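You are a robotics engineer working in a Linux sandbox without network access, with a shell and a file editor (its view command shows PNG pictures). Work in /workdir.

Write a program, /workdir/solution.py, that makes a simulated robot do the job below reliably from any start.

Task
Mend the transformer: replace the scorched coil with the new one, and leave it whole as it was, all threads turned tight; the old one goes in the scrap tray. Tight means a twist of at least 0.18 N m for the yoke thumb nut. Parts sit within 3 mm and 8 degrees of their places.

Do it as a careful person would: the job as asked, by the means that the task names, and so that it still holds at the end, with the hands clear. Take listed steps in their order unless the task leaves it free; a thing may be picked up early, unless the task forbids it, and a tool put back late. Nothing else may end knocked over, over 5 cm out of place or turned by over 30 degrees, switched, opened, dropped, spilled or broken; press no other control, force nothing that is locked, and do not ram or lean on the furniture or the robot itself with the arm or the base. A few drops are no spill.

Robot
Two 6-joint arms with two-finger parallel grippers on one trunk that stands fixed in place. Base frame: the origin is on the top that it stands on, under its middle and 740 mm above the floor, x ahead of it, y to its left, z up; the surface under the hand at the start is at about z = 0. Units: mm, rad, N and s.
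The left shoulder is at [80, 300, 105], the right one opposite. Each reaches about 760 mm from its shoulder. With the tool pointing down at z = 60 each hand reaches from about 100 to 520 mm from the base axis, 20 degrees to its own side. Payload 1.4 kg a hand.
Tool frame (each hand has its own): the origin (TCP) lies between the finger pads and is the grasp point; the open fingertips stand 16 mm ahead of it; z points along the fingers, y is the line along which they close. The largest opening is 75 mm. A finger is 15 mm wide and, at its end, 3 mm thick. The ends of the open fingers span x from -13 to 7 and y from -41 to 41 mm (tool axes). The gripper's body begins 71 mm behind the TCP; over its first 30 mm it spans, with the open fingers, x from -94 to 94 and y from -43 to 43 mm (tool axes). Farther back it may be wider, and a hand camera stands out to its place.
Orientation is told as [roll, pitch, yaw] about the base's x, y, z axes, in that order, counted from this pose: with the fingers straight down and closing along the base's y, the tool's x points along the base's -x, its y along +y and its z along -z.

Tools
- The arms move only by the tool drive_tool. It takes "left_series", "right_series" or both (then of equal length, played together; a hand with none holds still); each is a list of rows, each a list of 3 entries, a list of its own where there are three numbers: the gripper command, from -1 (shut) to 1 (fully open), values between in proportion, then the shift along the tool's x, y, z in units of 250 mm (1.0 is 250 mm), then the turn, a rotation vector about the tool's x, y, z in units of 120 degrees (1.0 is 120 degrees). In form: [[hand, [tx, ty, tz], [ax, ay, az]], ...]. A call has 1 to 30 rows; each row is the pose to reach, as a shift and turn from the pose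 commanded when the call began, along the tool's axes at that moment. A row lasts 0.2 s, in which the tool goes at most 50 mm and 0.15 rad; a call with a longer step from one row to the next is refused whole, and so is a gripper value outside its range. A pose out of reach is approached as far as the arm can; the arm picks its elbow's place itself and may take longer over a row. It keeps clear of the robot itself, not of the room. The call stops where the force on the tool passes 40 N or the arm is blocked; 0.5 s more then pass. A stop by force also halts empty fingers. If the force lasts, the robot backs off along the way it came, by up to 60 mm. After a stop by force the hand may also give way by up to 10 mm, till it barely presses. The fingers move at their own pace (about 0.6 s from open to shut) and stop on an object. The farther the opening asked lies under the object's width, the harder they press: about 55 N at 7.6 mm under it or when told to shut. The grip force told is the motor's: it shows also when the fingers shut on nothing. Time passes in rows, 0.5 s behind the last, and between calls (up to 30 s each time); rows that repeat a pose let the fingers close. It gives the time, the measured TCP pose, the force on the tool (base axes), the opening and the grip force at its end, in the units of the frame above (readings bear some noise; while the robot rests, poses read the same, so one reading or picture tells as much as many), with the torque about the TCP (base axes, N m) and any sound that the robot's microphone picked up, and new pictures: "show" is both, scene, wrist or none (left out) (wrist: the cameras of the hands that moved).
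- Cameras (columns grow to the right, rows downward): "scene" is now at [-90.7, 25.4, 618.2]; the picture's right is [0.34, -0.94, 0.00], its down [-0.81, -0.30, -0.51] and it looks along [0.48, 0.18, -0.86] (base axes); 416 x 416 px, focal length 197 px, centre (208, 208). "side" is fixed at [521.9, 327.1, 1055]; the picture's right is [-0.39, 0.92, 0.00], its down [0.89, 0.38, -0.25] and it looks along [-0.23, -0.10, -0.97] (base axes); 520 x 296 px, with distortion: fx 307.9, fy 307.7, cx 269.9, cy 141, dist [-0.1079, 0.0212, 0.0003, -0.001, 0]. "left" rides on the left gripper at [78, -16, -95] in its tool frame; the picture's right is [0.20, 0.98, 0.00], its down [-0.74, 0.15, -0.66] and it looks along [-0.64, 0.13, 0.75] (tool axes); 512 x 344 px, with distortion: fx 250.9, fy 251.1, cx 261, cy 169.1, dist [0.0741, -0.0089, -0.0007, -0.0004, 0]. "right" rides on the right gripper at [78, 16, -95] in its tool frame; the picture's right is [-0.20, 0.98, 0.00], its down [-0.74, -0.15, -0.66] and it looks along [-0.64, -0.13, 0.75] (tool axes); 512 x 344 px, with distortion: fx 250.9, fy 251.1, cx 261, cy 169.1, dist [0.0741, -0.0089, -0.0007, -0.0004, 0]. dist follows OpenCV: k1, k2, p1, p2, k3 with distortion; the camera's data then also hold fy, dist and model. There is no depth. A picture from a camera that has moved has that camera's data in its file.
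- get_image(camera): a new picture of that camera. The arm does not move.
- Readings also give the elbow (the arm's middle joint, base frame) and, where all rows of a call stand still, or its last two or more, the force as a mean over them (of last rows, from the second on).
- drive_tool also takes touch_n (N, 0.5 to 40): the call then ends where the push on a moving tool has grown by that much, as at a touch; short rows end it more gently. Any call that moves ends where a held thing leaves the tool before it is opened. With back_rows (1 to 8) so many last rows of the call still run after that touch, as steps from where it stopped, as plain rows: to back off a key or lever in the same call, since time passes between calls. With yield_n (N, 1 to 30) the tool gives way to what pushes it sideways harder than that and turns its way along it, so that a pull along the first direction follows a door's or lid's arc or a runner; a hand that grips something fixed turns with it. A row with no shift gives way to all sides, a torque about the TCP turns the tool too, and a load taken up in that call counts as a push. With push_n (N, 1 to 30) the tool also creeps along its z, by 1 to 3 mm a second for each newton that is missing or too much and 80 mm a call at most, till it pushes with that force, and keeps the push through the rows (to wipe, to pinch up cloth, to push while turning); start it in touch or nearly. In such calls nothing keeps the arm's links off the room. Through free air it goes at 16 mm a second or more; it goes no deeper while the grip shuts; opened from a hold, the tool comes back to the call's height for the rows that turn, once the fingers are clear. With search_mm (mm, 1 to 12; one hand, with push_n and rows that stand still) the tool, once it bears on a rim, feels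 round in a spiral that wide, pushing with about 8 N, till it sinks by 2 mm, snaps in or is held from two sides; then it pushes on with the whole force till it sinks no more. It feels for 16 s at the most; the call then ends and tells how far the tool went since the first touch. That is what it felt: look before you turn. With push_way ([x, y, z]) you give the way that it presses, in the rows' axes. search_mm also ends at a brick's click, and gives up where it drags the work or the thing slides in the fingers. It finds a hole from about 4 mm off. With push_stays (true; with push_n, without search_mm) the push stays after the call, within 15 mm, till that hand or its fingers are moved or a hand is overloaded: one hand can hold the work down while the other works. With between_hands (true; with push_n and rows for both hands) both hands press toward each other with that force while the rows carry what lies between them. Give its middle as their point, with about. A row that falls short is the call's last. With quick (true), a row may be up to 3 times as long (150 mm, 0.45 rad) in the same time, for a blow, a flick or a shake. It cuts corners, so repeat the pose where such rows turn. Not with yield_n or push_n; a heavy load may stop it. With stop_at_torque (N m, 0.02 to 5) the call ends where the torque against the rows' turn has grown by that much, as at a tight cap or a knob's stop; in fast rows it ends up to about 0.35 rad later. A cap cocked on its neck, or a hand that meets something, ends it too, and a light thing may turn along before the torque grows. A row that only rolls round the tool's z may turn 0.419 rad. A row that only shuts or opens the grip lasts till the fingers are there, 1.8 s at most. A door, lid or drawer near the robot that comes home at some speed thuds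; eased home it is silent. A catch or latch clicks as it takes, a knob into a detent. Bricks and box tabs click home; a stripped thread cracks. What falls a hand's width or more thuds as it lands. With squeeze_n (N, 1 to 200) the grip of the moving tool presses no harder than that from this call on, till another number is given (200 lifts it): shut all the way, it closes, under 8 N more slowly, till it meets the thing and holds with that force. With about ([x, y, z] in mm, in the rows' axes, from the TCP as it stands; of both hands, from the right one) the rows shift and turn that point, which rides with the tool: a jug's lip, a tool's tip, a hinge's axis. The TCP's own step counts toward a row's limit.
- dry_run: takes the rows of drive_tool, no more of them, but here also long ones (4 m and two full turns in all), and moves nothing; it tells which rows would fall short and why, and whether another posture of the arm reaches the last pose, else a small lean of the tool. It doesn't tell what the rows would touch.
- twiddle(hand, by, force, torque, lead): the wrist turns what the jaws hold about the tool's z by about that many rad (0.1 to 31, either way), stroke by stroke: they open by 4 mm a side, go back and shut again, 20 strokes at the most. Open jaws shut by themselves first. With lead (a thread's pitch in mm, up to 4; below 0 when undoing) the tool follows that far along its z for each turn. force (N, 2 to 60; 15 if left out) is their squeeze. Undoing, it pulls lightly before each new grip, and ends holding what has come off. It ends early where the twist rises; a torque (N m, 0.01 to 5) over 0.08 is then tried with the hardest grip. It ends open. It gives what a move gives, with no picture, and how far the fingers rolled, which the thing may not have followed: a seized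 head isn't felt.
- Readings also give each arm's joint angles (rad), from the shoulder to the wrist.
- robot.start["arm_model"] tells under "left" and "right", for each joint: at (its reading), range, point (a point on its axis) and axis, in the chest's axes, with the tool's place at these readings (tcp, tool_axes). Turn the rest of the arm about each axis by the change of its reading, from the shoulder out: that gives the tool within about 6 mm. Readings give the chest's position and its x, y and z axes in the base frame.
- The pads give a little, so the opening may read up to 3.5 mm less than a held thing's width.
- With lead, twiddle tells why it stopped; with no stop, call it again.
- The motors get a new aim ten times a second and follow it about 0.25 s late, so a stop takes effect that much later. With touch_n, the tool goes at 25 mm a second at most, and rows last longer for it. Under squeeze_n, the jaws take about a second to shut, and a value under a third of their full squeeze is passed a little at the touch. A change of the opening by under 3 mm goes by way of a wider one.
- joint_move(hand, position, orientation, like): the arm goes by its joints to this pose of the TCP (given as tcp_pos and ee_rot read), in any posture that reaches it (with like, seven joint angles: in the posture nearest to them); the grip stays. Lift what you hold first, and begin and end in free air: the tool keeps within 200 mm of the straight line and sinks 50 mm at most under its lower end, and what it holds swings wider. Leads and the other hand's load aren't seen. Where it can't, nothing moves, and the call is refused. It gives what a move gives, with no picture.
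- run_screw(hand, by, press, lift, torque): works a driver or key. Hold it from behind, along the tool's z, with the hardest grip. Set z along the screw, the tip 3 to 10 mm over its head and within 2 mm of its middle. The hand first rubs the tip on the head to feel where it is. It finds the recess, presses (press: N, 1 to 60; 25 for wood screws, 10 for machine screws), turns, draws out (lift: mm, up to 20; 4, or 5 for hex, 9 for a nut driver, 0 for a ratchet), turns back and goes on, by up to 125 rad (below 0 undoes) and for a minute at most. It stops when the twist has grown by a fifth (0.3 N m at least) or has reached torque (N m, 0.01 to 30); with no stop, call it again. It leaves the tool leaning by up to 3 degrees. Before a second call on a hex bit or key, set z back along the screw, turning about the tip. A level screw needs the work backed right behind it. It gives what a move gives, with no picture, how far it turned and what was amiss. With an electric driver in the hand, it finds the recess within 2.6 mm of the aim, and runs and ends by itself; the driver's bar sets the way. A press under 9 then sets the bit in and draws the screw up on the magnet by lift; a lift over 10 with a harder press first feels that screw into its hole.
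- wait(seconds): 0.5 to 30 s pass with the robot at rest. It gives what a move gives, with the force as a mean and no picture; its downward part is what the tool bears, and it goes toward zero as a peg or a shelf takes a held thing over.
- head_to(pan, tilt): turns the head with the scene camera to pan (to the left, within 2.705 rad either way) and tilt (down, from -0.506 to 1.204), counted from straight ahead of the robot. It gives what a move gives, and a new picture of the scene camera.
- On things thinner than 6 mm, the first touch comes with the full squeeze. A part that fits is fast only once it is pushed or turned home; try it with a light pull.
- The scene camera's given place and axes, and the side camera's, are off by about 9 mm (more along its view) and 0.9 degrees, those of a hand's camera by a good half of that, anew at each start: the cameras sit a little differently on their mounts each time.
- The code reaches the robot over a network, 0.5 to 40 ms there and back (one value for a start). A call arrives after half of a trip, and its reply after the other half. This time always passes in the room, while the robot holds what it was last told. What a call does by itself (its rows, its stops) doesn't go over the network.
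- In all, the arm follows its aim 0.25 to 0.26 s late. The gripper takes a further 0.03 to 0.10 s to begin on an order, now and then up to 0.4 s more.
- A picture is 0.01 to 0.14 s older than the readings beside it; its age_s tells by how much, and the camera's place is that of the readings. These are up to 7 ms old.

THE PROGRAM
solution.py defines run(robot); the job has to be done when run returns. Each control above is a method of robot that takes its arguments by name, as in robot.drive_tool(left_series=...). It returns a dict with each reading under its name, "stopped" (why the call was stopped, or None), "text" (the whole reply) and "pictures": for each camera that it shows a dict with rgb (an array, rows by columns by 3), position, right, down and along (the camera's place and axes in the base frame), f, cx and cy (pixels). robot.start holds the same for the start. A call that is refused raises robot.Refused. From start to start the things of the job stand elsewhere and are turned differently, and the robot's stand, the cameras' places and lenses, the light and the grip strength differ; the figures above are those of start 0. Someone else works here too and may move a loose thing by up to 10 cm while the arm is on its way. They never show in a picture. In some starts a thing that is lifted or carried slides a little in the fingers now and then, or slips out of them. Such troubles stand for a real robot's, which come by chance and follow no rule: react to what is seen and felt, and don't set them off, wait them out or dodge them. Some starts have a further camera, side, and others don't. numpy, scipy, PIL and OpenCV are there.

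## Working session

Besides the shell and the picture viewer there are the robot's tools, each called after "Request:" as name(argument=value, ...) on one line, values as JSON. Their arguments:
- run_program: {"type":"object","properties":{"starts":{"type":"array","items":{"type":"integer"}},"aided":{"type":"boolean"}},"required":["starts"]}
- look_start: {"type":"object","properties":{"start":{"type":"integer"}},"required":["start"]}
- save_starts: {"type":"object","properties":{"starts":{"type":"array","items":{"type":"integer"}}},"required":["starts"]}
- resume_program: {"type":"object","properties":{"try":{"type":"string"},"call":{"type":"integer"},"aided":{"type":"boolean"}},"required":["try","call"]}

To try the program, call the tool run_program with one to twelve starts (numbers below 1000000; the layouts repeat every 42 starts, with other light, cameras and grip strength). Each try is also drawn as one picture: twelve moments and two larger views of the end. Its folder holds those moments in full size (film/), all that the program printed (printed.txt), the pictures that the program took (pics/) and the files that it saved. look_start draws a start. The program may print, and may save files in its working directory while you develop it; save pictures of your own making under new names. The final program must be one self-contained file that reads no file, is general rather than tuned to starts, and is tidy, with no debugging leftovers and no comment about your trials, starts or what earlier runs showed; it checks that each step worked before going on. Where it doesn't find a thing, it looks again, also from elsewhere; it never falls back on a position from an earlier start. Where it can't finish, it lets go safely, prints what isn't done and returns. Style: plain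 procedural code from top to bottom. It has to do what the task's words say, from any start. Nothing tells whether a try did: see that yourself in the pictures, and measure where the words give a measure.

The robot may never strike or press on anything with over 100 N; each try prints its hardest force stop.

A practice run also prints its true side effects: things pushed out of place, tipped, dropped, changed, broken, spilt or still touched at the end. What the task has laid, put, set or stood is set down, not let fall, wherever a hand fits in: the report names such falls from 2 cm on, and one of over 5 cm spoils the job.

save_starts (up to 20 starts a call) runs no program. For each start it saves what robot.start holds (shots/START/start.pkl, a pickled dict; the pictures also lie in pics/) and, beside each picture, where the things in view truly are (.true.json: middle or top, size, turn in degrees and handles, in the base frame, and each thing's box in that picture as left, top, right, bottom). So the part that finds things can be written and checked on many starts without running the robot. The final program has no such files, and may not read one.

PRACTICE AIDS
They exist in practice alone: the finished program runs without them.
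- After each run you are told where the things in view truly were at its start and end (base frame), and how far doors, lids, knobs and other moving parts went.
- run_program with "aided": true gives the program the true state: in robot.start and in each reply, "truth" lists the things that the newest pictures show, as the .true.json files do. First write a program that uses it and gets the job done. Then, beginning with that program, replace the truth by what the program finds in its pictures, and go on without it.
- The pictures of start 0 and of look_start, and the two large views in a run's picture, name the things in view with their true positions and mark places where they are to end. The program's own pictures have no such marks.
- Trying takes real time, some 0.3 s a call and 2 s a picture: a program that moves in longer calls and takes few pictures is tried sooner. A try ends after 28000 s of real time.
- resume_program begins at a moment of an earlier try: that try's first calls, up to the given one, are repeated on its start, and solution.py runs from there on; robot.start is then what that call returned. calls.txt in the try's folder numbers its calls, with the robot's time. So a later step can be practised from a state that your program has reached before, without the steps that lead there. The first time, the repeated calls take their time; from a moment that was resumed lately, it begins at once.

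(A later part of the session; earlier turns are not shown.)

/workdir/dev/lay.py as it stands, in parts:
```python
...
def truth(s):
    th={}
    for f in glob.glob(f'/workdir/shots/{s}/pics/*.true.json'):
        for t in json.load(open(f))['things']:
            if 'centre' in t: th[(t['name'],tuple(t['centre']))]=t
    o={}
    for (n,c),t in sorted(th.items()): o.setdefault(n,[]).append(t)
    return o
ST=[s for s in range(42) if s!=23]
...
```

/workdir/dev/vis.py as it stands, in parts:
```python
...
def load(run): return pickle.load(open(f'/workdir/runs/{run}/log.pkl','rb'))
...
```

```bash
cd /workdir && cat src/d_*.py
```

```text
# ---------------------------------------------------------------- pictures

def project(view, points):
    """Pixels of points given in the camera's axes."""
    depth = np.maximum(points[..., 2], 1.0)
    x, y = points[..., 0] / depth, points[..., 1] / depth
    k1, k2, p1, p2, k3 = view["dist"]
    r = np.minimum(x * x + y * y, 2.5)
    gain = 1 + r * (k1 + r * (k2 + r * k3))
    return np.stack([view["cx"] + view["f"] * (x * gain + 2 * p1 * x * y + p2 * (r + 2 * x * x)),
                     view["cy"] + view["fy"] * (y * gain + 2 * p2 * x * y + p1 * (r + 2 * y * y))], -1)


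def sight(view, pixel):
    """The line of sight through a pixel, in the camera's axes."""
    lens = np.array([[view["f"], 0, view["cx"]], [0, view["fy"], view["cy"]], [0, 0, 1]])
    return np.r_[cv2.undistortPoints(np.array([[pixel]], float), lens, view["dist"])[0, 0], 1]


def within(view, pixels, rim=0):
    height, width = view["rgb"].shape[:2]
    return np.all((pixels >= rim) & (pixels <= np.array([width, height]) - 1 - rim), axis=-1)


def read(image, pixels):
    pixels = pixels.astype(np.float32)
    return cv2.remap(image, pixels[..., 0], pixels[..., 1], cv2.INTER_LINEAR, borderMode=cv2.BORDER_REPLICATE)


def tones(rgb):
    """Each pixel's brightness, redness and blueness, as logarithms relative to the green bench."""
    log = np.log(cv2.GaussianBlur(rgb, (0, 0), 0.7) + 8)
    tone = np.stack([log.mean(2), log[..., 0] - log[..., 1], log[..., 2] - log[..., 1]], -1)
    bench = np.array([4.85, -0.29, -0.15])
    for spread in (2.0, 1.3, 1.0):
        near = np.all(np.abs(tone - bench) < np.array([0.4, 0.08, 0.06]) * spread, -1) & (tone[..., 1] < -0.14)
        if near.sum() > 1500:
            bench = np.median(tone[near], 0)
    return (tone - bench).astype(np.float32)


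def camera_pose(picture):
    axes = np.array([picture[k] for k in ("right", "down", "along")]).T
    return pose(picture["position"], Rotation.from_matrix(axes).as_matrix())


def make_view(picture):
    """A picture with its lens, its camera's pose and, for each paint, how well each pixel matches it."""
    rgb = picture["rgb"].astype(np.float32)
    tone = tones(rgb)
    likely = np.empty((OTHER + 1,) + rgb.shape[:2], np.float32)
    for paint, (middle, spread) in enumerate(PAINT_TONES):
        off = (((tone - np.float32(middle)) / np.float32(spread)) ** 2).sum(-1)
        likely[paint] = (1 + off / 8) ** -5.5 / np.prod(spread)
    likely /= likely.sum(0)
    return {"rgb": rgb, "paint": likely, "camera": camera_pose(picture),
            "f": picture["f"], "fy": picture.get("fy", picture["f"]), "cx": picture["cx"], "cy": picture["cy"],
            "dist": np.array(picture.get("dist", np.zeros(5)), float)}


# ---------------------------------------------------------------- fitting a shape's outline to a picture

def cast(body, seen, rays):
    """How far along each ray (camera's axes) a shape at the pose `seen` is hit, and which of its solids."""
    normals = (body["planes"][:, :3] @ seen[:3, :3].T).astype(np.float32)
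    height = (body["planes"][:, 3] - normals @ seen[:3, 3]).astype(np.float32)
    slope = normals @ rays.T.astype(np.float32)
    slope[np.abs(slope) < 1e-6] = 1e-6
    reach = -height[:, None] / slope
    enter = np.maximum.reduceat(np.where(slope < 0, reach, 0), body["first"])
    leave = np.minimum.reduceat(np.where(slope > 0, reach, np.inf), body["first"])
    enter[enter >= leave] = np.inf
    return enter.min(0), enter.argmin(0)


def outline(view, body, seen, others, clear=2.0):
    """The shape's visible outline: points, a way outward from each, and the paints inside and outside."""
    points, along, one, other = (body["edges"][:, k:k + 3] for k in (0, 3, 6, 9))
    look = points - inv(seen)[:3, 3]
    ahead = carry(seen, points)
    keep = ((one * look).sum(1) * (other * look).sum(1) < 0) & (ahead[:, 2] > 20)
    keep &= within(view, project(view, ahead), 4) & (norm(ahead[:, :2], axis=1) < 1.5 * ahead[:, 2])
    points, ahead, owner = points[keep], ahead[keep], body["owner"][keep]
    outward = np.cross(along[keep], look[keep])
    outward *= (np.sign((outward * (one + other)[keep]).sum(1)) / norm(outward, axis=1))[:, None]
    outward *= ahead[:, 2:] / view["f"]
    rays = np.vstack([carry(seen, points + outward * k) for k in (-clear, -0.3, 0.3, clear)])
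    depth, hit = cast(body, seen, rays)
    paint = np.where(np.isfinite(depth), body["paints"][hit], BENCH)
    for other_body, other_seen in others:
        other_depth, other_hit = cast(other_body, other_seen, rays)
        nearer = other_depth < depth
        paint[nearer], depth[nearer], hit[nearer] = other_body["paints"][other_hit[nearer]], other_depth[nearer], -1
    paint, hit, depth = paint.reshape(4, -1), hit.reshape(4, -1), depth.reshape(4, -1)
    keep = (hit[1] == owner) & np.isfinite(depth[1]) & (depth[2] > 0.98)
    keep &= (paint[0] == paint[1]) & (paint[2] == paint[3]) & (paint[1] != paint[2])
    keep &= (paint[1] != OTHER) & (paint[2] != OTHER)
    return points[keep], outward[keep], paint[1][keep], paint[2][keep]


def contrast(maps, inner, outer, at_inner, at_outer):
    """From -1 to 1: how well the pixels on the two sides of outline points have the paints expected."""
    height, width = maps.shape[1:]

    def lead(pixels):
        x = np.clip(np.rint(pixels[..., 0]).astype(int), 0, width - 1)
        y = np.clip(np.rint(pixels[..., 1]).astype(int), 0, height - 1)
        return maps[inner, y, x] - maps[outer, y, x]
    return (lead(at_inner) - lead(at_outer)) / 2


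def rough_fit(view, body, seen, others, spread, levels=(6.0, 4.0, 2.5, 1.5), tries=500):
    """Search poses round `seen`; the columns of `spread` are its likely errors (twists in the shape's axes)."""
    guess, middle, width = seen, np.zeros(spread.shape[1]), np.eye(spread.shape[1])
    for blur in levels:
        maps = np.array([cv2.GaussianBlur(m, (0, 0), blur * 0.7) for m in view["paint"]])
        points, outward, inner, outer = outline(view, body, seen, others)
        if len(points) < 12:
            break
        pick = RANDOM.permutation(len(points))[:220]
        points, outward, inner, outer = points[pick], outward[pick], inner[pick], outer[pick]
        sides = np.vstack([points - outward * (1 + blur / 2), points + outward * (1 + blur / 2)])
        for _ in range(3):
            draws = middle + RANDOM.normal(size=(tries, len(middle))) @ width.T
            moves = draws @ spread.T
            turned = sides @ Rotation.from_rotvec(moves[:, 3:]).as_matrix().transpose(0, 2, 1)
            pixels = project(view, carry(guess, turned + moves[:, None, :3]))
            match = contrast(maps, inner, outer, pixels[:, :len(points)], pixels[:, len(points):]).mean(1)
            best = draws[np.argsort(0.002 * (draws ** 2).sum(1) - match)[:tries // 16]]
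            middle = best.mean(0)
            width = np.linalg.cholesky(np.cov(best.T) * 1.4 + width @ width.T * 0.08)
        seen = guess @ twist(spread @ middle)
    return seen


def measure_edges(view, body, seen, others, reach):
    """For each outline point: the offset of the picture's edge (px), its weight, and its change with a twist."""
    points, outward, inner, outer = outline(view, body, seen, others)
    if len(points) < 8:
        return points, np.zeros(0), np.zeros(0), np.zeros((0, 6))
    pixels = project(view, carry(seen, points))
    slope = np.stack([project(view, carry(seen, points + 0.01 * e)) - pixels for e in np.eye(3)], 1) / 0.01
    along = np.einsum("nk,nkp->np", np.cross(outward, points - inv(seen)[:3, 3]), slope)
    normal = along[:, ::-1] * (1, -1) / norm(along, axis=1)[:, None]
    normal *= np.sign((np.einsum("nk,nkp->np", outward, slope) * normal).sum(1))[:, None]
    steps = np.arange(-reach - 1.5, reach + 1.6, 0.5)
    line = pixels[:, None] + normal[:, None] * steps[None, :, None]
    beside = normal[:, None, ::-1] * (1, -1)
    colours = sum(read(view["rgb"], line + beside * k) for k in (-1, 0, 1)) / 3
    steep = norm(colours[:, 4:] - colours[:, :-4], axis=2)
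    line, steps = line[:, 3:-3], steps[3:-3]
    before, here, after = steep[:, :-2], steep[:, 1:-1], steep[:, 2:]
    fits = contrast(view["paint"], inner[:, None], outer[:, None], line - 2.5 * normal[:, None],
                    line + 2.5 * normal[:, None])
    merit = np.where((here >= before) & (here > after), here / (here + 25) * np.clip(fits + 0.15, 0, 0.8), 0)
    rows, best = np.arange(len(points)), (merit * np.exp(-(steps / reach) ** 2)).argmax(1)
    before, here, after = before[rows, best], here[rows, best], after[rows, best]
    offset = steps[best] + 0.25 * np.clip((before - after) / np.minimum(before - 2 * here + after, -1e-3), -1, 1)
    shift = np.einsum("nkp,np->nk", slope, normal)
    return points, offset, merit[rows, best] / 0.6, np.c_[shift, np.cross(points, shift)]


def fine_fit(view, body, seen, others, spread, guess=None, reaches=(5, 4, 3, 2, 2)):
    """Refine a pose on the picture's edges. Gives it, the share of the outline found, and its information."""
    guess = seen if guess is None else guess
    amount = np.linalg.pinv(spread) @ twist_of(inv(guess) @ seen)
    for reach in reaches:
        points, offset, merit, change = measure_edges(view, body, seen, others, reach)
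        if not len(offset):
            return seen, 0.0, np.zeros((6, 6))
        step, slope = np.zeros(len(amount)), change @ spread
        for _ in range(4):
            miss = offset - slope @ step
            weight = 0.6 * merit / (1 + (miss / (0.3 * reach)) ** 2) ** 2
            step = np.linalg.solve(slope.T * weight @ slope + np.eye(len(step)), slope.T * weight @ offset - amount)
        amount = amount + step
        seen = guess @ twist(spread @ amount)
    found = np.mean(np.minimum(merit * 3, 1) * (np.abs(miss) < 1.0))
    return seen, found, change.T * weight @ change
```

```bash
cd /workdir && cat src/e_*.py
```

```text
# ---------------------------------------------------------------- the arms

JOINTS = [0, 1, 3, 4, 5, 6]
TRAIL = np.array([4, 6, 8, 5, 3, 6]) / 1000  # how far friction makes each joint trail its command, rad
FINGER_TIPS = np.array([(x, y, z) for x, z in ((7, 16), (-13, 16), (94, -71), (-94, -71)) for y in (-41, 41)], float)
SAFE_HEIGHT = 138.0


def make_arm(robot, name):
    """An arm's model and state. "pose" is where the tool truly is, "aim" its command as the robot reckons."""
    start = robot.start
    model, chest = start["arm_model"][name], np.array(start["chest position"])
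    axes = np.array(model["axis"])[JOINTS]
    arm = {"robot": robot, "name": name, "range": np.array(model["range"])[JOINTS],
           "at": np.array(model["at"])[JOINTS], "points": np.array(model["point"])[JOINTS] + chest,
           "axes": axes / norm(axes, axis=1)[:, None],
           "tool": pose(model["tcp"] + chest, Rotation.from_matrix(np.array(model["tool_axes"]).T).as_matrix()),
           "offset": np.zeros(6), "sag": np.zeros(6), "grip": 1.0, "load": None}
    take_reading(arm, start)
    arm["aim"] = arm["read"]
    arm["mount"] = inv(arm["read"]) @ camera_pose(start["pictures"][name])
    arm["base"] = arm["points"][0] * (1, 1, 0)
    return arm


def forward(arm, joints):
    """The tool's pose at these joint angles, and how it moves with each of them."""
    m, points, axes = np.eye(4), [], []
    for point, axis, angle in zip(arm["points"], arm["axes"], joints - arm["at"]):
        points.append(carry(m, point))
        axes.append(m[:3, :3] @ axis)
        spin = turn(axis * angle)
        m = m @ pose(point - spin @ point, spin)
    m = m @ arm["tool"]
    return m, np.c_[np.cross(axes, m[:3, 3] - points), axes].T


def solve(arm, target, joints):
    """The joint angles near `joints` that come closest to this pose, and by how much they miss it."""
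    for _ in range(20):
        m, slope = forward(arm, joints)
        miss = np.r_[target[:3, 3] - m[:3, 3], 200 * cv2.Rodrigues(target[:3, :3] @ m[:3, :3].T)[0][:, 0]]
        if norm(miss) < 0.02:
            break
        slope[3:] *= 200
        step = np.linalg.solve(slope.T @ slope + 10 * np.eye(6), slope.T @ miss)
        joints = joints + step * min(1, 0.5 / np.abs(step).max())
    return joints, norm(miss)


def azimuth(arm, place):
    way = place[:3, 3] - arm["base"]
    return np.arctan2(way[1], way[0])


def radius(arm, place):
    return norm(place[:2, 3] - arm["base"][:2])


def posture(arm, target):
    """The joint readings, elbow up, at which the tool truly has this pose, and their room to the joints' ends."""
    way = azimuth(arm, target)
    roll = wrap(yaw_of(target[:3, :3] @ DOWN_AXES) - way) * -np.sign(arm["axes"][5] @ arm["tool"][:3, 2])
    joints, miss = solve(arm, target, np.array([way * arm["axes"][0, 2], 0.3, 1.3, 1.3, 1.57, roll]))
    joints = joints - arm["offset"]
    room = min(np.min(joints - arm["range"][:, 0]), np.min(arm["range"][:, 1] - joints), 2.6 - joints[2])
    return joints, room if miss < 0.1 else -1.0


def in_reach(arm, *targets):
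    return all(posture(arm, target)[1] > 0.03 for target in targets)


def take_reading(arm, reply):
    name = arm["name"]
    axes = Rotation.from_euler("xyz", reply[name + "_ee_rot"]).as_matrix() @ DOWN_AXES
    arm["read"] = pose(reply[name + "_tcp_pos"], axes)
    arm["joints"] = solve(arm, arm["read"], np.array(reply[name + "_joint angles"])[JOINTS])[0]
    arm["pose"] = forward(arm, arm["joints"] + arm["offset"])[0]
    arm["gap"], arm["torque"] = reply[name + "_finger_gap"], np.array(reply[name + "_torque"])
    arm["stopped"] = reply.get("stopped")
    if "commanded pose is now" in reply["text"]:
        arm["aim"] = arm["read"]


def drive(arm, aims, gap=None, show="none", **options):
    """Play a row for each of these commanded poses."""
    if gap is not None:
        arm["grip"] = gap / 37.5 - 1
    steps = [twist_of(inv(arm["aim"]) @ aim) for aim in aims]
    rows = [[arm["grip"], (step[:3] / 250).tolist(), (step[3:] / (2 * np.pi / 3)).tolist()] for step in steps]
    reply = arm["robot"].drive_tool(**{arm["name"] + "_series": rows}, show=show, **options)
    arm["aim"] = aims[-1]
    take_reading(arm, reply)
    return reply


def set_gap(arm, gap, **options):
    drive(arm, [arm["aim"]], gap, **options)


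def lead(arm, postures):
    """Commands for a run of joint readings, each joint led by as much as it is going to trail."""
    last, way, aims = arm["joints"], np.zeros(6), []
    for joints in postures:
        way = np.clip(way + (joints - last) / 0.003, -1, 1)
        command = np.clip(joints + arm["sag"] + TRAIL * way, arm["range"][:, 0] + 0.003, arm["range"][:, 1] - 0.003)
        aims.append(forward(arm, command)[0])
        last = joints
    return aims


def between(one, other, share):
    return one @ twist(twist_of(inv(one) @ other) * share)


def row_count(one, other, step, spin):
    way = twist_of(inv(one) @ other)
    return max(1, int(np.ceil(max(norm(way[:3]) / step, norm(way[3:]) / spin))))


def follow(arm, postures, rest=1, free=True):
    """Run through these joint readings. In free air, learn from where the arm ends how much it sags."""
    aims, last = [], arm["aim"]
    for aim in lead(arm, postures):
        count = row_count(last, aim, 48, 0.145)
        aims += [between(last, aim, (k + 1) / count) for k in range(count)]
        last = aim
    aims += [last] * rest
    for first in range(0, len(aims), 30):
        drive(arm, aims[first:first + 30])
        if arm["stopped"]:
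            return False
    if free:
        arm["sag"] = np.clip(arm["sag"] + 0.4 * np.clip(postures[-1] - arm["joints"], -0.03, 0.03), -0.05, 0.05)
    return True


def move(arm, target, step=10.0, free=True):
    """Go straight to a true pose."""
    count = max(2, row_count(arm["pose"], target, step, 0.1))
    postures, joints = [], arm["joints"] + arm["offset"]
    for k in range(count):
        joints = solve(arm, between(arm["pose"], target, (k + 1) / count), joints)[0]
        postures.append(joints - arm["offset"])
    return follow(arm, postures, free=free)


def lifted(place, height):
    return pose(UP * height) @ place


def leaned(arm, place, lean):
    """The same pose with the fingers leaning away from the arm's base."""
    return pose(place[:3, 3], turn(heading(azimuth(arm, place) - np.pi / 2) * lean) @ place[:3, :3])


def gripping(height, yaw, tilt=0.0):
    """The tool's pose on an upright thing, its pads upright too; `tilt` points the fingers forward."""
    return pose(UP * height, turn(UP * yaw) @ DOWN_AXES @ turn((0, -tilt, 0)))


def lowest(arm, place):
    """The height of the lowest point of the hand and its load."""
    points = FINGER_TIPS
    if arm["load"]:
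        points = np.vstack([points, carry(arm["load"]["in_hand"], arm["load"]["body"]["edges"][:, :3])])
    return carry(place, points)[:, 2].min()


def aloft(arm, place, farthest=np.inf):
    """A pose above `place` that is clear of the things on the bench, leaned and drawn in as far as that takes."""
    for lean in np.arange(0, 0.9, 0.05):
        drawn_in = max(0, radius(arm, place) - farthest, 400 * (lean - 0.4))
        above = leaned(arm, pose(-heading(azimuth(arm, place)) * drawn_in) @ place, lean)
        above = lifted(above, max(0, SAFE_HEIGHT - lowest(arm, above)))
        if in_reach(arm, above):
            break
    return above


def travel(arm, target):
    """Go up, round the arm's base and down to a true pose."""
    stations = [aloft(arm, arm["pose"]), aloft(arm, target), target]
    if abs(azimuth(arm, target) - azimuth(arm, arm["pose"])) > 0.6:
        stations[1:1] = [aloft(arm, arm["pose"], 300), aloft(arm, target, 300)]
    postures, joints, place = [], arm["joints"], arm["pose"]
    for station in stations:
        goal = posture(arm, station)[0]
        count = max(row_count(place, station, 35, 0.13), int(np.abs(goal - joints).max() / 0.13) + 1)
        postures += [joints + (goal - joints) * (k + 1) / count for k in range(count)]
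        joints, place = goal, station
    return follow(arm, postures, rest=2)


def touch_down(arm, target, press=5.0, farthest=16.0):
    """Lower the hand till something bears it, with about `press` N; `target` is where that is expected."""
    move(arm, lifted(target, -press), 5, free=False)
    depth = press
    while arm["pose"][2, 3] - target[2, 3] + depth < press - 1 and depth < farthest:
        depth += 3
        move(arm, lifted(target, -depth), 5, free=False)


def relax(arm):
    """Command the pose that the arm has, so that it presses on nothing."""
    follow(arm, [arm["joints"]], rest=0, free=False)
```

```bash
cd /workdir && cat src/f_*.py src/g_*.py dev/wrap.py dev/x0.py dev/x7.py
```

```text
# ---------------------------------------------------------------- finding things with a hand's camera

def look(arm):
    """A new picture from the hand's camera, with the fingers marked as in the way."""
    reply = drive(arm, [arm["aim"]], show="wrist")
    view = make_view(reply["pictures"][arm["name"]])
    view["camera"], view["hand"] = arm["pose"] @ arm["mount"], arm["pose"]
    view["others"] = [(fingers(round(arm["gap"]), 1.5), inv(arm["mount"]))]
    return view


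def locate(view, body, guess, own, hand=(2, 2, 2, 0.01, 0.01, 0.01), others=(), rough=True):
    """Fit a shape near `guess`, given the likely errors of its own pose and of the hand's."""
    spread = np.c_[np.diag(own), adjoint(inv(guess) @ view["hand"] @ pose((-20, 0, -50))) * hand]
    spread = np.linalg.cholesky(spread @ spread.T + 1e-10 * np.eye(6))
    back = inv(view["camera"])
    others = view["others"] + [(other, back @ place) for other, place in others]
    seen = rough_fit(view, body, back @ guess, others, spread) if rough else back @ guess
    seen, found, information = fine_fit(view, body, seen, others, spread, back @ guess)
    return view["camera"] @ seen, found, information


def calibrate_camera(arm):
    """Find how the camera sits on its mount, from the outline of the open fingers."""
    view = look(arm)
    body, guess = fingers(round(arm["gap"], 1)), inv(arm["mount"])
    spread = adjoint(arm["mount"]) * (3, 3, 6, 0.005, 0.005, 0.005)
    seen, found, _ = fine_fit(view, body, rough_fit(view, body, guess, [], spread), [], spread, guess)
    if found > 0.7:
        arm["mount"] = inv(seen)
    return found


def learn_offsets(arm, core):
    """Refine the joints' reading errors from where the transformer has just been seen (a Kalman filter step)."""
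    if "anchor" not in arm:
        arm["anchor"] = flat(core[0, 3], core[1, 3], 0, yaw_of(core))
        arm["doubt"] = np.diag(np.square([0.01, 0.015, 0.015, 0.02, 0.025, 0.04, 20, 20, 0.1]))
    anchor, tcp, in_hand = arm["anchor"], arm["pose"][:3, 3], inv(arm["pose"]) @ core
    error = anchor @ inv(core)
    miss = np.r_[carry(error, tcp) - tcp, turn_of(error[:3, :3])]
    slope = np.c_[forward(arm, arm["joints"] + arm["offset"])[1], -np.eye(6)[:, :2],
                  -np.r_[np.cross(UP, tcp - anchor[:3, 3]), UP]]
    doubt = arm["doubt"] + np.diag(np.square([0.0005] * 6 + [0.1, 0.1, 0.001]))
    noise = np.diag(np.square([0.8, 0.8, 0.8, 0.006, 0.006, 0.006]))
    if miss @ np.linalg.solve(slope @ doubt @ slope.T + noise, miss) > 40:
        doubt += np.diag(np.square([0] * 6 + [10, 10, 0.1]))
    gain = doubt @ slope.T @ inv(slope @ doubt @ slope.T + noise)
    step = gain @ miss
    arm["doubt"] = doubt - gain @ slope @ doubt
    arm["offset"] = arm["offset"] + step[:6]
    arm["anchor"] = flat(anchor[0, 3] + step[6], anchor[1, 3] + step[7], 0, yaw_of(anchor) + step[8])
    arm["pose"] = forward(arm, arm["joints"] + arm["offset"])[0]
    return arm["pose"] @ in_hand


def standing(job):
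    return transformer(job["coil"], job["yoke"], job["nuts"])


def watch(job, arm):
    """Take a picture, and fit the transformer and the hand's load to it. Tells whether both were found."""
    view, load = look(arm), arm["load"]
    others = [(load["body"], arm["pose"] @ load["in_hand"])] if load else []
    core, found, _ = locate(view, standing(job), job["core"], (1, 1, 0, 0, 0, 0.005), (3, 3, 3, 0.012, 0.012, 0.012), others)
    shown = [(standing(job), core)]
    if load:
        place, held, _ = locate(view, load["body"], others[0][1], load["play"], (0,) * 6, [(standing(job), core)])
        shown.append((load["body"], place))
        load["in_hand"] = inv(arm["pose"]) @ place
        log('  load', round(held, 2), 'in hand', six(twist_of(load["in_hand"] @ load["grasp"])), 'on core', six(twist_of(inv(core) @ place)))
    overlay(view, shown, 'watch')
    log('  core', round(found, 2), show(core), arm['offset'] * 1000)
    job["core"] = core if load and load["body"] is YOKE else learn_offsets(arm, core)
    return view


# ---------------------------------------------------------------- the thumb nuts

PITCH, THREAD_TURNS, NUT_GRIP = 1.0, 6.0, 20.0


def nut_hand(job, side, rise, yaw, tilt):
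    """The tool's pose on a nut that stands `rise` above the strap; `yaw` is counted in the transformer's axes."""
    return job["core"] @ pose((side * STUD_X, 0, STRAP_TOP + rise)) @ gripping(NUT_GRIP + 2 * tilt, yaw, tilt)


def plan_strokes(job, arm, side):
    """The least tilt of the hand that gives long strokes on this nut, and the yaws at which they begin and end."""
    outward = azimuth(arm, nut_hand(job, side, 0, 0, 0)) - yaw_of(job["core"])
    best = (0.0, 0.0, 0.0)
    for tilt in np.arange(0, 0.56, 0.11):
        low = None
        for yaw in outward + np.linspace(-1.85, 1.85, 21):
            if in_reach(arm, nut_hand(job, side, 16, yaw, tilt)):
                low = yaw if low is None else low
                if yaw - low > best[2] - best[1]:
                    best = (tilt, low, yaw)
            else:
                low = None
        if best[2] - best[1] > 2.5:
            break
    return best


def stroke(job, arm, side, rises, yaws, tilt, gap, spin=0.37, **options):
    """Set the fingers to `gap`, then turn the hand about the stud."""
    count = int(np.ceil(abs(yaws[1] - yaws[0]) / spin))
    postures = [posture(arm, nut_hand(job, side, rise, yaw, tilt))[0]
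                for rise, yaw in np.linspace(*zip(rises, yaws), count + 1)[1:]]
    drive(arm, [arm["aim"]] + lead(arm, postures), gap, quick=True, **options)


def take_off_nut(job, arm, side):
    tilt, low, high = plan_strokes(job, arm, side)
    log('strokes', tilt, low, high)
    arm["grip"] = 0.2
    travel(arm, nut_hand(job, side, 24, low, tilt))
    for rise in (12, 0, 0):
        watch(job, arm)
        move(arm, nut_hand(job, side, rise, low, tilt))
    rise, gain = 0.0, (high - low) / (2 * np.pi) * PITCH
    for count in range(60):
        stroke(job, arm, side, (rise, rise + gain), (low, high), tilt, 0)
        rise += gain
        if count % 6 == 0:
            watch(job, arm)
        if rise > (THREAD_TURNS + 0.3) * PITCH:
            break
        stroke(job, arm, side, (rise, rise), (high, low), tilt, 40)
    grasp = gripping(NUT_GRIP + 2 * tilt, high, tilt)
    job["nuts"] = tuple(other for other in job["nuts"] if other != side)
    arm["load"] = {"body": NUT, "grasp": grasp, "in_hand": inv(grasp), "play": (1.5, 1.5, 1.5, 0.02, 0.02, 0)}
    move(arm, nut_hand(job, side, rise + 8, high, tilt), 3, free=False)
    watch(job, arm)
    move(arm, nut_hand(job, side, 17, high, tilt), 3, free=False)
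    return tilt


def set_down(arm, place, opening):
    """Carry the load to `place`, set it down there and let go."""
    load = arm["load"]
    hand = place @ inv(load["in_hand"])
    travel(arm, lifted(hand, 20))
    move(arm, lifted(hand, 8))
    touch_down(arm, hand)
    place = arm["pose"] @ load["in_hand"]
    log('set down', show(place))
    arm["sag"] = load.get("sag", arm["sag"])
    relax(arm)
    set_gap(arm, opening)
    arm["load"] = None
    move(arm, lifted(arm["pose"], 30))
    return place


# ---- dev only
import pickle, time, traceback
np.set_printoptions(precision=2, suppress=True, linewidth=220)
LOGF = open('log.txt', 'w'); LOG = []; NCALL = [0]; LAST = [None]
def log(*a): print(*a, file=LOGF, flush=True)
class Spy:
    def __init__(s, robot): s.r = robot; s.start = robot.start; s.Refused = robot.Refused; LAST[0] = robot.start
    def __getattr__(s, name):
        def call(**kw):
            try: r = getattr(s.r, name)(**kw)
            except s.Refused as e:
                log('REFUSED', name, e); raise
            NCALL[0] += 1; LAST[0] = r
            h = kw.get('hand') or kw.get('camera') or ('left' if 'left_series' in kw else 'right')
            if h not in ('left', 'right'): h = 'left'
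            opts = {k: v for k, v in kw.items() if not k.endswith('series')}
            n = len(kw.get(h + '_series', []))
            extra = [l for l in r['text'].split('\n') if l and not l.startswith(('left_', 'right_', 'chest', 'head', 'clock', 'left joints', 'right joints', 'stops so'))]
            if name != 'get_image':
                log('#%d' % NCALL[0], name, h, n, opts, 't', r.get('clock'), 'p', r.get(h + '_tcp_pos'), r.get(h + '_ee_rot'), 'F', r.get(h + '_contact_force'), 'T', r.get(h + '_torque'), 'gap', r.get(h + '_finger_gap'), r.get(h + '_grasp_force'), extra)
            else: log('#%d' % NCALL[0], 'image', kw['camera'], 't', r.get('clock'))
            LOG.append(dict(n=NCALL[0], name=name, kw=kw, r=r))
            return r
        return call
def truth(name, r=None):
    return [t for t in (r or LAST[0]).get('truth', []) if t['name'] == name and 'centre' in t]
def true_flat(name, r=None, k=0):
    t = truth(name, r)[k]
    return flat(*t['centre'][:2], t['foot_top_z'][0], np.radians(t['yaw']))
def show(m): return '(%.1f %.1f %.1f | yaw %.1f lean %.1f)' % (*m[:3, 3], np.degrees(yaw_of(m)), np.degrees(lean_of(m)))
def six(v): return '[%.1f %.1f %.1f | %.1f %.1f %.1f]' % (*v[:3], *np.degrees(v[3:]))
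def overlay(view, items, name, k=2):
    im = cv2.resize((255 * (view['rgb'][:, :, ::-1] / 255.) ** 0.7).astype(np.uint8), None, fx=k, fy=k, interpolation=cv2.INTER_CUBIC)
    back = inv(view['camera'])
    for (body, place), col in zip(items, [(0, 255, 255), (255, 0, 255), (255, 255, 0), (0, 255, 0)]):
        others = view.get('others', []) + [(b, back @ p) for b, p in items if b is not body]
        uv = (project(view, carry(back @ place, outline(view, body, back @ place, others)[0])) + .5) * k - .5
        for u in uv: cv2.circle(im, (int(round(u[0] * 4)), int(round(u[1] * 4))), 3, col, -1, cv2.LINE_AA, 2)
    cv2.imwrite('o_%03d_%s.jpg' % (NCALL[0], name), im)
def strip(o):
    if isinstance(o, dict): return {k: (None if k == 'robot' else strip(v)) for k, v in o.items()}
    if isinstance(o, (list, tuple)): return type(o)(strip(v) for v in o)
    return o
def checkpoint(*objs):
    pickle.dump(strip(objs), open('cp_%d.pkl' % NCALL[0], 'wb')); log('CHECKPOINT', NCALL[0])
def restore(robot, run, n):
    objs = pickle.load(open('/workdir/runs/%s/cp_%d.pkl' % (run, n), 'rb')); NCALL[0] = n
    def put(o):
        if isinstance(o, dict):
            if 'robot' in o: o['robot'] = robot
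            for k, v in o.items():
                if k != 'robot': put(v)
        if isinstance(o, (list, tuple)):
            for v in o: put(v)
    put(objs); return objs
def run(robot):
    try: main(Spy(robot))
    except Exception: log(traceback.format_exc()); print(traceback.format_exc()[-900:])
    pickle.dump(LOG, open('log.pkl', 'wb'))
def prepare(robot):
    core = true_flat('transformer core')
    arm = make_arm(robot, 'left' if core[1, 3] > 0 else 'right')
    job = dict(core=core, coil=BROWN, yoke=True, nuts=(-1, 1))
    a0 = azimuth(arm, arm['pose'])
    T = flat(*(arm['base'] + heading(a0) * 220)[:2]) @ gripping(185, a0)
    travel(arm, leaned(arm, T, 0.1))
    log('fingers', calibrate_camera(arm))
    for x, yaw in ((0, 0), (70, 1.2), (-70, -1.2)):
        p = core @ pose((x, 0, 0)); az = azimuth(arm, p)
        T = aloft(arm, flat(*(p[:3, 3] - 25 * heading(az + yaw))[:2]) @ gripping(165, az + yaw))
        travel(arm, T)
        v = look(arm)
        c, found, _ = locate(v, transformer(), job['core'], (3, 3, 0, 0, 0, 0.02), (4, 4, 4, .03, .03, .03))
        job['core'] = learn_offsets(arm, c)
        log('calib', round(found, 2), show(c), show(job['core']), arm['offset'] * 1000)
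    return job, arm
def err(arm, T): return twist_of(inv(arm['pose']) @ T)
def spot_at(arm, r, az, yaw): return flat(*(arm['base'] + heading(az) * r)[:2], 0, yaw)
def park(arm, r, az, rel=0):
    h = inv(arm['load']['in_hand'])
    return spot_at(arm, r, az, az + rel - yaw_of(h[:3, :3] @ DOWN_AXES))
def snap(arm, name):
    v = look(arm); overlay(v, [], name); return v
def main(robot):
    t0 = time.time()
    job, arm, P = restore(robot, '015_start0', 110)
    L = arm['load']
    def at(up, d): return job['core'] @ flat(d[0] - 1.3, d[1] - 1.0, LEG_TOP + up, np.radians(d[2])) @ inv(L['in_hand'])
    def state(tag):
        e = twist_of(inv(job['core'] @ pose(UP * LEG_TOP)) @ arm['pose'] @ L['in_hand'])
        log(tag, six(e), [(t['centre'], t['yaw'], t['tilt']) for t in truth('core yoke') + truth('transformer core')])
        return e
    for d in ((0, 0, 0), (0, 1, 0), (1.5, 0, 0), (0, 0, 0.7), (-2, 2, 0), (2, -1, 1.2)):
        log('=====', d)
        move(arm, at(21, d), 4, free=False); move(arm, at(18, d)); watch(job, arm); move(arm, at(18, d)); state('above')
        move(arm, at(7, d), 2, free=False)
        e = state('pressed')
        if e[2] > 10:
            watch(job, arm)
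            drive(arm, [arm['aim']] * 3, push_n=6, search_mm=4); e = state('searched')
            watch(job, arm)
        if e[2] > 10:
            A = arm['aim']
            drive(arm, [A @ twist([0, 0, 0, 0, 0, 0.05 * np.sin(k / 28 * 2 * np.pi)]) for k in range(1, 29)], push_n=5); e = state('swung')
            watch(job, arm)
    log('real', time.time() - t0)
```

View /workdir/start0/pics/000_scene.png

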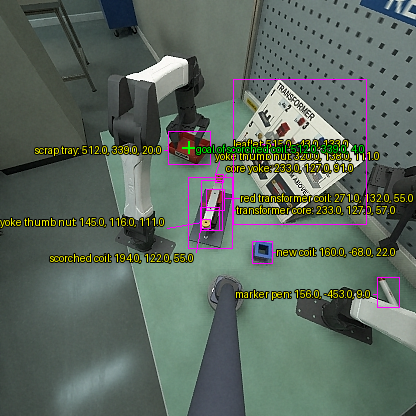

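```bash
cd /workdir && cat dev/lay.py dev/vis.py dev/plan_view.py && python3 dev/lay.py && ls shots/0 shots/0/pics && cat shots/0/pics/000_scene.true.json | head -c 3000
```

```text
import json,glob,pickle,numpy as np
def truth(s):
    th={}
    for f in glob.glob(f'/workdir/shots/{s}/pics/*.true.json'):
        for t in json.load(open(f))['things']:
            if 'centre' in t: th[(t['name'],tuple(t['centre']))]=t
    o={}
    for (n,c),t in sorted(th.items()): o.setdefault(n,[]).append(t)
    return o
ST=[s for s in range(42) if s!=23]
if __name__=='__main__':
  for s in ST:
    t=truth(s); o='%2d '%s
    for h,b in(('L',np.array([60,300])),('R',np.array([60,-300]))):
        r=lambda x:int(np.linalg.norm(np.array(x['centre'][:2])-b))
        o+=h+' nuts %3d %3d yoke %3d old %3d new %3d tray %3d | '%(*[r(x) for x in t['yoke thumb nut']],r(t['core yoke'][0]),r(t['scorched coil'][0]),r(t['new coil'][0]),r(t['scrap tray'][0]))
    c=t['transformer core'][0]
    d=np.array(c['centre'][:2])-[60,300]
    print(o, 'yaw-rel L %d'%((c['yaw']-np.degrees(np.arctan2(d[1],d[0]))+180)%360-180))
import pickle,sys,time,glob,os
for f in ('a_geom','b_shapes','c_parts','d_vision'): exec(open(f'/workdir/src/{f}.py').read())
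np.set_printoptions(precision=2,suppress=True,linewidth=200)
def rot_of(rpy): return Rotation.from_euler('xyz',rpy).as_matrix()@DOWN_AXES
def draw(view,body,seen,others=(),k=2,im=None,col=(0,255,255),gam=0.7):
    if im is None: im=cv2.resize((255*(view['rgb'][:,:,::-1]/255.)**gam).astype(np.uint8),None,fx=k,fy=k,interpolation=cv2.INTER_CUBIC)
    P=outline(view,body,seen,others)[0];uv=(project(view,carry(seen,P))+.5)*k-.5
    for u in uv: cv2.circle(im,(int(round(u[0]*4)),int(round(u[1]*4))),3,col,-1,cv2.LINE_AA,2)
    return im
def grid(ims,cols,out='/workdir/dev/m.png'):
    H=max(i.shape[0] for i in ims);W=max(i.shape[1] for i in ims)
    ims=[cv2.copyMakeBorder(i,0,H-i.shape[0],0,W-i.shape[1],0) for i in ims]
    while len(ims)%cols: ims.append(ims[0]*0)
    cv2.imwrite(out,np.vstack([np.hstack(ims[i:i+cols]) for i in range(0,len(ims),cols)]))
RUNS=['006_start0']+['007_start%d'%s for s in (1,2,3,7,10,17)]
def load(run): return pickle.load(open(f'/workdir/runs/{run}/log.pkl','rb'))
def true_pose(r,name):
    t=[t for t in r['truth'] if t['name']==name and 'centre' in t]
    return flat(*t[0]['centre'][:2],0,np.radians(t[0]['yaw'])) if t else None
def adj(m):
    A=np.zeros((6,6));R=m[:3,:3];p=m[:3,3];A[:3,:3]=A[3:,3:]=R;A[:3,3:]=np.cross(p,R.T).T;return A
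from scipy.spatial import cKDTree
def out2d(view,body,seen,others,clear=2.0):
    points,outward,inner,outer=outline(view,body,seen,others,clear)
    px=project(view,carry(seen,points))
    slope=np.stack([project(view,carry(seen,points+0.01*e))-px for e in np.eye(3)],1)/0.01
    along=np.einsum("nk,nkp->np",np.cross(outward,points-inv(seen)[:3,3]),slope)
    n=along[:,::-1]*(1,-1)/norm(along,axis=1)[:,None]
    n*=np.sign((np.einsum("nk,nkp->np",outward,slope)*n).sum(1))[:,None]
    return px,n,inner,outer
def dshape(view,body,bodies,eps,seen,others):
    px,n,i,o=out2d(view,body,seen,others); Jm=np.zeros((len(px),len(bodies)))
    for k,b in enumerate(bodies):
        p2,n2,i2,o2=out2d(view,b,seen,others)
        if len(p2)==0: continue
        d,j=cKDTree(np.c_[p2,n2*8,i2*50]).query(np.c_[px,n*8,i*50])
        v=((p2[j]-px)*(n+n2[j])/2).sum(1)/eps
        Jm[:,k]=np.where((d<5)&(np.abs(v)>0.02)&(np.abs(v)<8),v,0)
    return Jm
def nominal(r,h):
    v=r['pictures'][h]
    C=pose(v['position'],Rotation.from_matrix(np.array([v[k] for k in('right','down','along')]).T).as_matrix())
    return inv(pose(r[h+'_tcp_pos'],rot_of(r[h+'_ee_rot'])))@C
from lay import *
import cv2
ims=[]
for s in ST:
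    t=truth(s); im=np.full((300,300,3),255,np.uint8); k=0.22
    f=lambda p:(int(150-p[1]*k),int(230-p[0]*k))
    for n,L in t.items():
        for x in L:
            a=np.radians(x['yaw']);u=np.array([np.cos(a),np.sin(a)]);v=np.array([-u[1],u[0]]);c=np.array(x['centre'][:2]);w,h=x['size'][:2]
            col={'new coil':(255,0,0),'scrap tray':(0,0,255),'red transformer coil':(0,0,255),'leaflet':(0,160,0),'yoke thumb nut':(0,200,255)}.get(n,(0,0,0))
            cv2.polylines(im,[np.array([f(c+u*w/2*i+v*h/2*j) for i,j in((1,1),(1,-1),(-1,-1),(-1,1))])],True,col,1)
    for b in((60,300),(60,-300)):
        cv2.circle(im,f(b),10,(90,90,90),-1);cv2.circle(im,f(b),int(370*k),(200,200,200),1)
    cv2.circle(im,f((0,0)),8,(90,90,90),-1)
    cv2.putText(im,str(s),(5,20),0,0.6,(0,0,0),2);cv2.rectangle(im,(0,0),(299,299),(0,0,0))
    ims.append(im[40:270])
while len(ims)%6: ims.append(ims[0]*0)
cv2.imwrite('dev/m.png',np.vstack([np.hstack(ims[i:i+6]) for i in range(0,len(ims),6)]))
 0 L nuts 202 306 yoke 244 old 222 new 381 tray 453 | R nuts 424 509 yoke 460 old 442 new 252 tray 782 |  yaw-rel L -128
 1 L nuts 232 218 yoke 207 old 214 new 365 tray 542 | R nuts 449 625 yoke 537 old 498 new 564 tray 827 |  yaw-rel L -84
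 2 L nuts 157 289 yoke 216 old 187 new 431 tray 421 | R nuts 460 498 yoke 471 old 464 new 532 tray 818 |  yaw-rel L -140
 3 L nuts 266 234 yoke 234 old 244 new 387 tray 406 | R nuts 379 550 yoke 464 old 427 new 281 tray 650 |  yaw-rel L -79
 4 L nuts 415 272 yoke 340 old 373 new 338 tray 385 | R nuts 266 427 yoke 344 old 309 new 573 tray 792 |  yaw-rel L -34
 5 L nuts 155 327 yoke 241 old 279 new 586 tray 163 | R nuts 491 361 yoke 422 old 393 new 280 tray 690 |  yaw-rel L -11
 6 L nuts 185 359 yoke 272 old 233 new 517 tray 411 | R nuts 572 562 yoke 560 old 564 new 231 tray 742 |  yaw-rel L 171
 7 L nuts 265 374 yoke 311 old 288 new 527 tray 482 | R nuts 407 519 yoke 458 old 434 new 294 tray 805 |  yaw-rel L -129
 8 L nuts 191 309 yoke 241 old 270 new 376 tray 434 | R nuts 709 658 yoke 678 old 668 new 487 tray 945 |  yaw-rel L -45
 9 L nuts 287 369 yoke 319 old 302 new 356 tray 372 | R nuts 394 532 yoke 460 old 430 new 261 tray 691 |  yaw-rel L -118
10 L nuts 229 377 yoke 299 old 266 new 293 tray 436 | R nuts 521 638 yoke 576 old 551 new 335 tray 806 |  yaw-rel L -148
11 L nuts 539 687 yoke 611 old 644 new 892 tray 362 | R nuts 275 410 yoke 338 old 369 new 532 tray 295 |  yaw-rel L 32
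12 L nuts 219 287 yoke 239 old 226 new 335 tray 181 | R nuts 385 459 yoke 415 old 400 new 536 tray 714 |  yaw-rel L -114
13 L nuts 176 348 yoke 261 old 223 new 259 tray 462 | R nuts 533 567 yoke 543 old 537 new 390 tray 797 |  yaw-rel L -169
14 L nuts 390 448 yoke 411 old 399 new 440 tray 230 | R nuts 472 647 yoke 560 old 520 new 287 tray 524 |  yaw-rel L -110
15 L nuts 399 320 yoke 351 old 370 new 251 tray 363 | R nuts 459 604 yoke 529 old 497 new 443 tray 767 |  yaw-rel L -63
16 L nuts 256 284 yoke 256 old 253 new 404 tray 485 | R nuts 368 505 yoke 433 old 403 new 201 tray 824 |  yaw-rel L -99
17 L nuts 636 478 yoke 555 old 591 new 768 tray 220 | R nuts 179 256 yoke 203 old 187 new 226 tray 474 |  yaw-rel L -25
18 L nuts 163 250 yoke 191 old 174 new 281 tray 432 | R nuts 566 741 yoke 653 old 615 new 482 tray 938 |  yaw-rel L -121
19 L nuts 232 408 yoke 321 old 359 new 579 tray 209 | R nuts 501 491 yoke 488 old 488 new 209 tray 670 |  yaw-rel L 0
20 L nuts 398 366 yoke 372 old 381 new 225 tray 394 | R nuts 326 502 yoke 414 old 376 new 386 tray 655 |  yaw-rel L -79
21 L nuts 304 210 yoke 246 old 270 new 415 tray 321 | R nuts 423 584 yoke 502 old 467 new 191 tray 724 |  yaw-rel L -56
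22 L nuts 190 242 yoke 199 old 215 new 292 tray 314 | R nuts 685 534 yoke 608 old 575 new 443 tray 893 |  yaw-rel L -70
24 L nuts 242 383 yoke 307 old 277 new 280 tray 410 | R nuts 493 612 yoke 548 old 523 new 340 tray 788 |  yaw-rel L -144
25 L nuts 218 324 yoke 262 old 239 new 430 tray 393 | R nuts 405 478 yoke 434 old 419 new 190 tray 740 |  yaw-rel L -128
26 L nuts 233 330 yoke 272 old 252 new 377 tray 497 | R nuts 465 608 yoke 534 old 502 new 299 tray 738 |  yaw-rel L -124
27 L nuts 257 232 yoke 229 old 238 new 365 tray 397 | R nuts 419 594 yoke 506 old 467 new 247 tray 776 |  yaw-rel L -81
28 L nuts 199 350 yoke 270 old 237 new 255 tray 501 | R nuts 513 613 yoke 558 old 537 new 372 tray 818 |  yaw-rel L -150
29 L nuts 166 339 yoke 251 old 290 new 544 tray 301 | R nuts 538 479 yoke 503 old 491 new 303 tray 808 |  yaw-rel L -9
30 L nuts 240 279 yoke 246 old 239 new 400 tray 397 | R nuts 395 538 yoke 464 old 432 new 288 tray 706 |  yaw-rel L -103
31 L nuts 263 357 yoke 301 old 324 new 298 tray 536 | R nuts 630 500 yoke 562 old 535 new 413 tray 746 |  yaw-rel L -56
32 L nuts 339 310 yoke 313 old 323 new 413 tray 392 | R nuts 346 521 yoke 434 old 395 new 225 tray 685 |  yaw-rel L -80
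33 L nuts 239 228 yoke 217 old 223 new 358 tray 398 | R nuts 385 543 yoke 462 old 427 new 356 tray 752 |  yaw-rel L -86
34 L nuts 245 243 yoke 228 old 231 new 382 tray 389 | R nuts 361 492 yoke 423 old 394 new 304 tray 779 |  yaw-rel L -89
35 L nuts 273 246 yoke 245 old 254 new 402 tray 523 | R nuts 441 616 yoke 529 old 490 new 335 tray 792 |  yaw-rel L -80
36 L nuts 252 300 yoke 264 old 255 new 506 tray 431 | R nuts 426 586 yoke 504 old 469 new 285 tray 795 |  yaw-rel L -106
37 L nuts 247 224 yoke 219 old 227 new 365 tray 476 | R nuts 498 668 yoke 582 old 545 new 509 tray 819 |  yaw-rel L -81
38 L nuts 262 361 yoke 303 old 282 new 477 tray 483 | R nuts 472 625 yoke 547 old 514 new 221 tray 826 |  yaw-rel L -125
39 L nuts 198 326 yoke 255 old 227 new 409 tray 409 | R nuts 496 619 yoke 554 old 527 new 503 tray 776 |  yaw-rel L -138
40 L nuts 300 288 yoke 280 old 286 new 292 tray 361 | R nuts 517 685 yoke 600 old 563 new 407 tray 845 |  yaw-rel L -85
41 L nuts 198 155 yoke 155 old 170 new 272 tray 424 | R nuts 406 563 yoke 483 old 449 new 438 tray 756 |  yaw-rel L -73
shots/0:
pics
start.pkl

shots/0/pics:
000_left.json
000_left.png
000_left.true.json
000_right.json
000_right.png
000_right.true.json
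000_scene.json
000_scene.png
000_scene.true.json
000_side.json
000_side.png
000_side.true.json
{"time_s": 0.0, "things": [{"name": "transformer core", "centre": [233.0, 127.0, 57.0], "size": [220.0, 110.0, 114.0], "yaw": -173.0, "tilt": 0, "foot_top_z": [0.0, 114.0], "box": [188, 177, 232, 248]}, {"name": "red transformer coil", "centre": [271.0, 132.0, 55.0], "size": [50.0, 50.0, 44.0], "yaw": -173.0, "tilt": 0, "foot_top_z": [33.0, 77.0], "box": [206, 189, 224, 210]}, {"name": "new coil", "centre": [160.0, -68.0, 22.0], "size": [50.0, 50.0, 44.0], "yaw": 10.0, "tilt": 0, "foot_top_z": [0.0, 44.0], "box": [252, 241, 272, 263]}, {"name": "core yoke", "centre": [233.0, 127.0, 91.0], "size": [200.0, 28.0, 24.0], "yaw": -173.0, "tilt": 0, "foot_top_z": [79.0, 103.0], "box": [201, 180, 222, 230]}, {"name": "yoke thumb nut", "centre": [320.0, 138.0, 111.0], "size": [26.0, 26.0, 16.0], "yaw": -173.0, "tilt": 0, "foot_top_z": [103.0, 119.0], "box": [215, 174, 223, 182]}, {"name": "yoke thumb nut", "centre": [145.0, 116.0, 111.0], "size": [26.0, 26.0, 16.0], "yaw": -173.0, "tilt": 0, "foot_top_z": [103.0, 119.0], "box": [201, 219, 210, 228]}, {"name": "scorched coil", "centre": [194.0, 122.0, 55.0], "size": [50.0, 50.0, 44.0], "yaw": -173.0, "tilt": 0, "foot_top_z": [33.0, 77.0], "box": [200, 207, 219, 230]}, {"name": "scrap tray", "top": [512.0, 339.0, 4.0], "size": [140.0, 110.0], "yaw": -98.0}, {"name": "scrap tray", "centre": [512.0, 339.0, 20.0], "size": [150.0, 120.0, 40.0], "yaw": -98.0, "tilt": 0, "foot_top_z": [0.0, 40.0], "box": [168, 131, 210, 164]}, {"name": "marker pen", "centre": [156.0, -453.0, 9.0], "size": [135.0, 20.0, 18.0], "yaw": -155.0, "tilt": 0, "foot_top_z": [0.0, 18.0], "box": [377, 277, 399, 307]}, {"name": "leaflet", "centre": [515.0, -43.0, 133.0], "size":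 [420.0, 193.0, 265.0], "yaw": -138.0, "tilt": 0, "foot_top_z": [0.0, 265.0], "box": [233, 79, 366, 224]}]}
```

```bash
cd /workdir/dev && sed -i "s#'dev/m.png'#'/workdir/dev/m.png'#" plan_view.py && python3 plan_view.py && cd .. && python3 - <<'E'
import pickle,sys
sys.path.insert(0,'dev')
from lay import *
for s in ST:
    st=pickle.load(open(f'shots/{s}/start.pkl','rb'))
    print(s, list(st['pictures']), st['head pan, tilt'], st['left_tcp_pos'], st['left_ee_rot'], st['right_tcp_pos'], st['right_ee_rot'], sorted(truth(s)).__len__())
print(st.keys())
E
```

```text
0 ['scene', 'right', 'left', 'side'] [0.353, 1.037] [396.9, 295.9, 125.6] [-0.005, 0.018, 0.002] [309.0, -296.7, 181.9] [0.009, -0.506, -0.003] 9
1 ['scene', 'right', 'left', 'side'] [0.267, 0.997] [299.4, 243.1, 129.0] [-0.003, 0.009, -0.002] [304.1, -295.6, 181.4] [0.017, -0.497, -0.012] 9Traceback (most recent call last):
  File "<stdin>", line 6, in <module>
KeyError: 'head pan, tilt'
```

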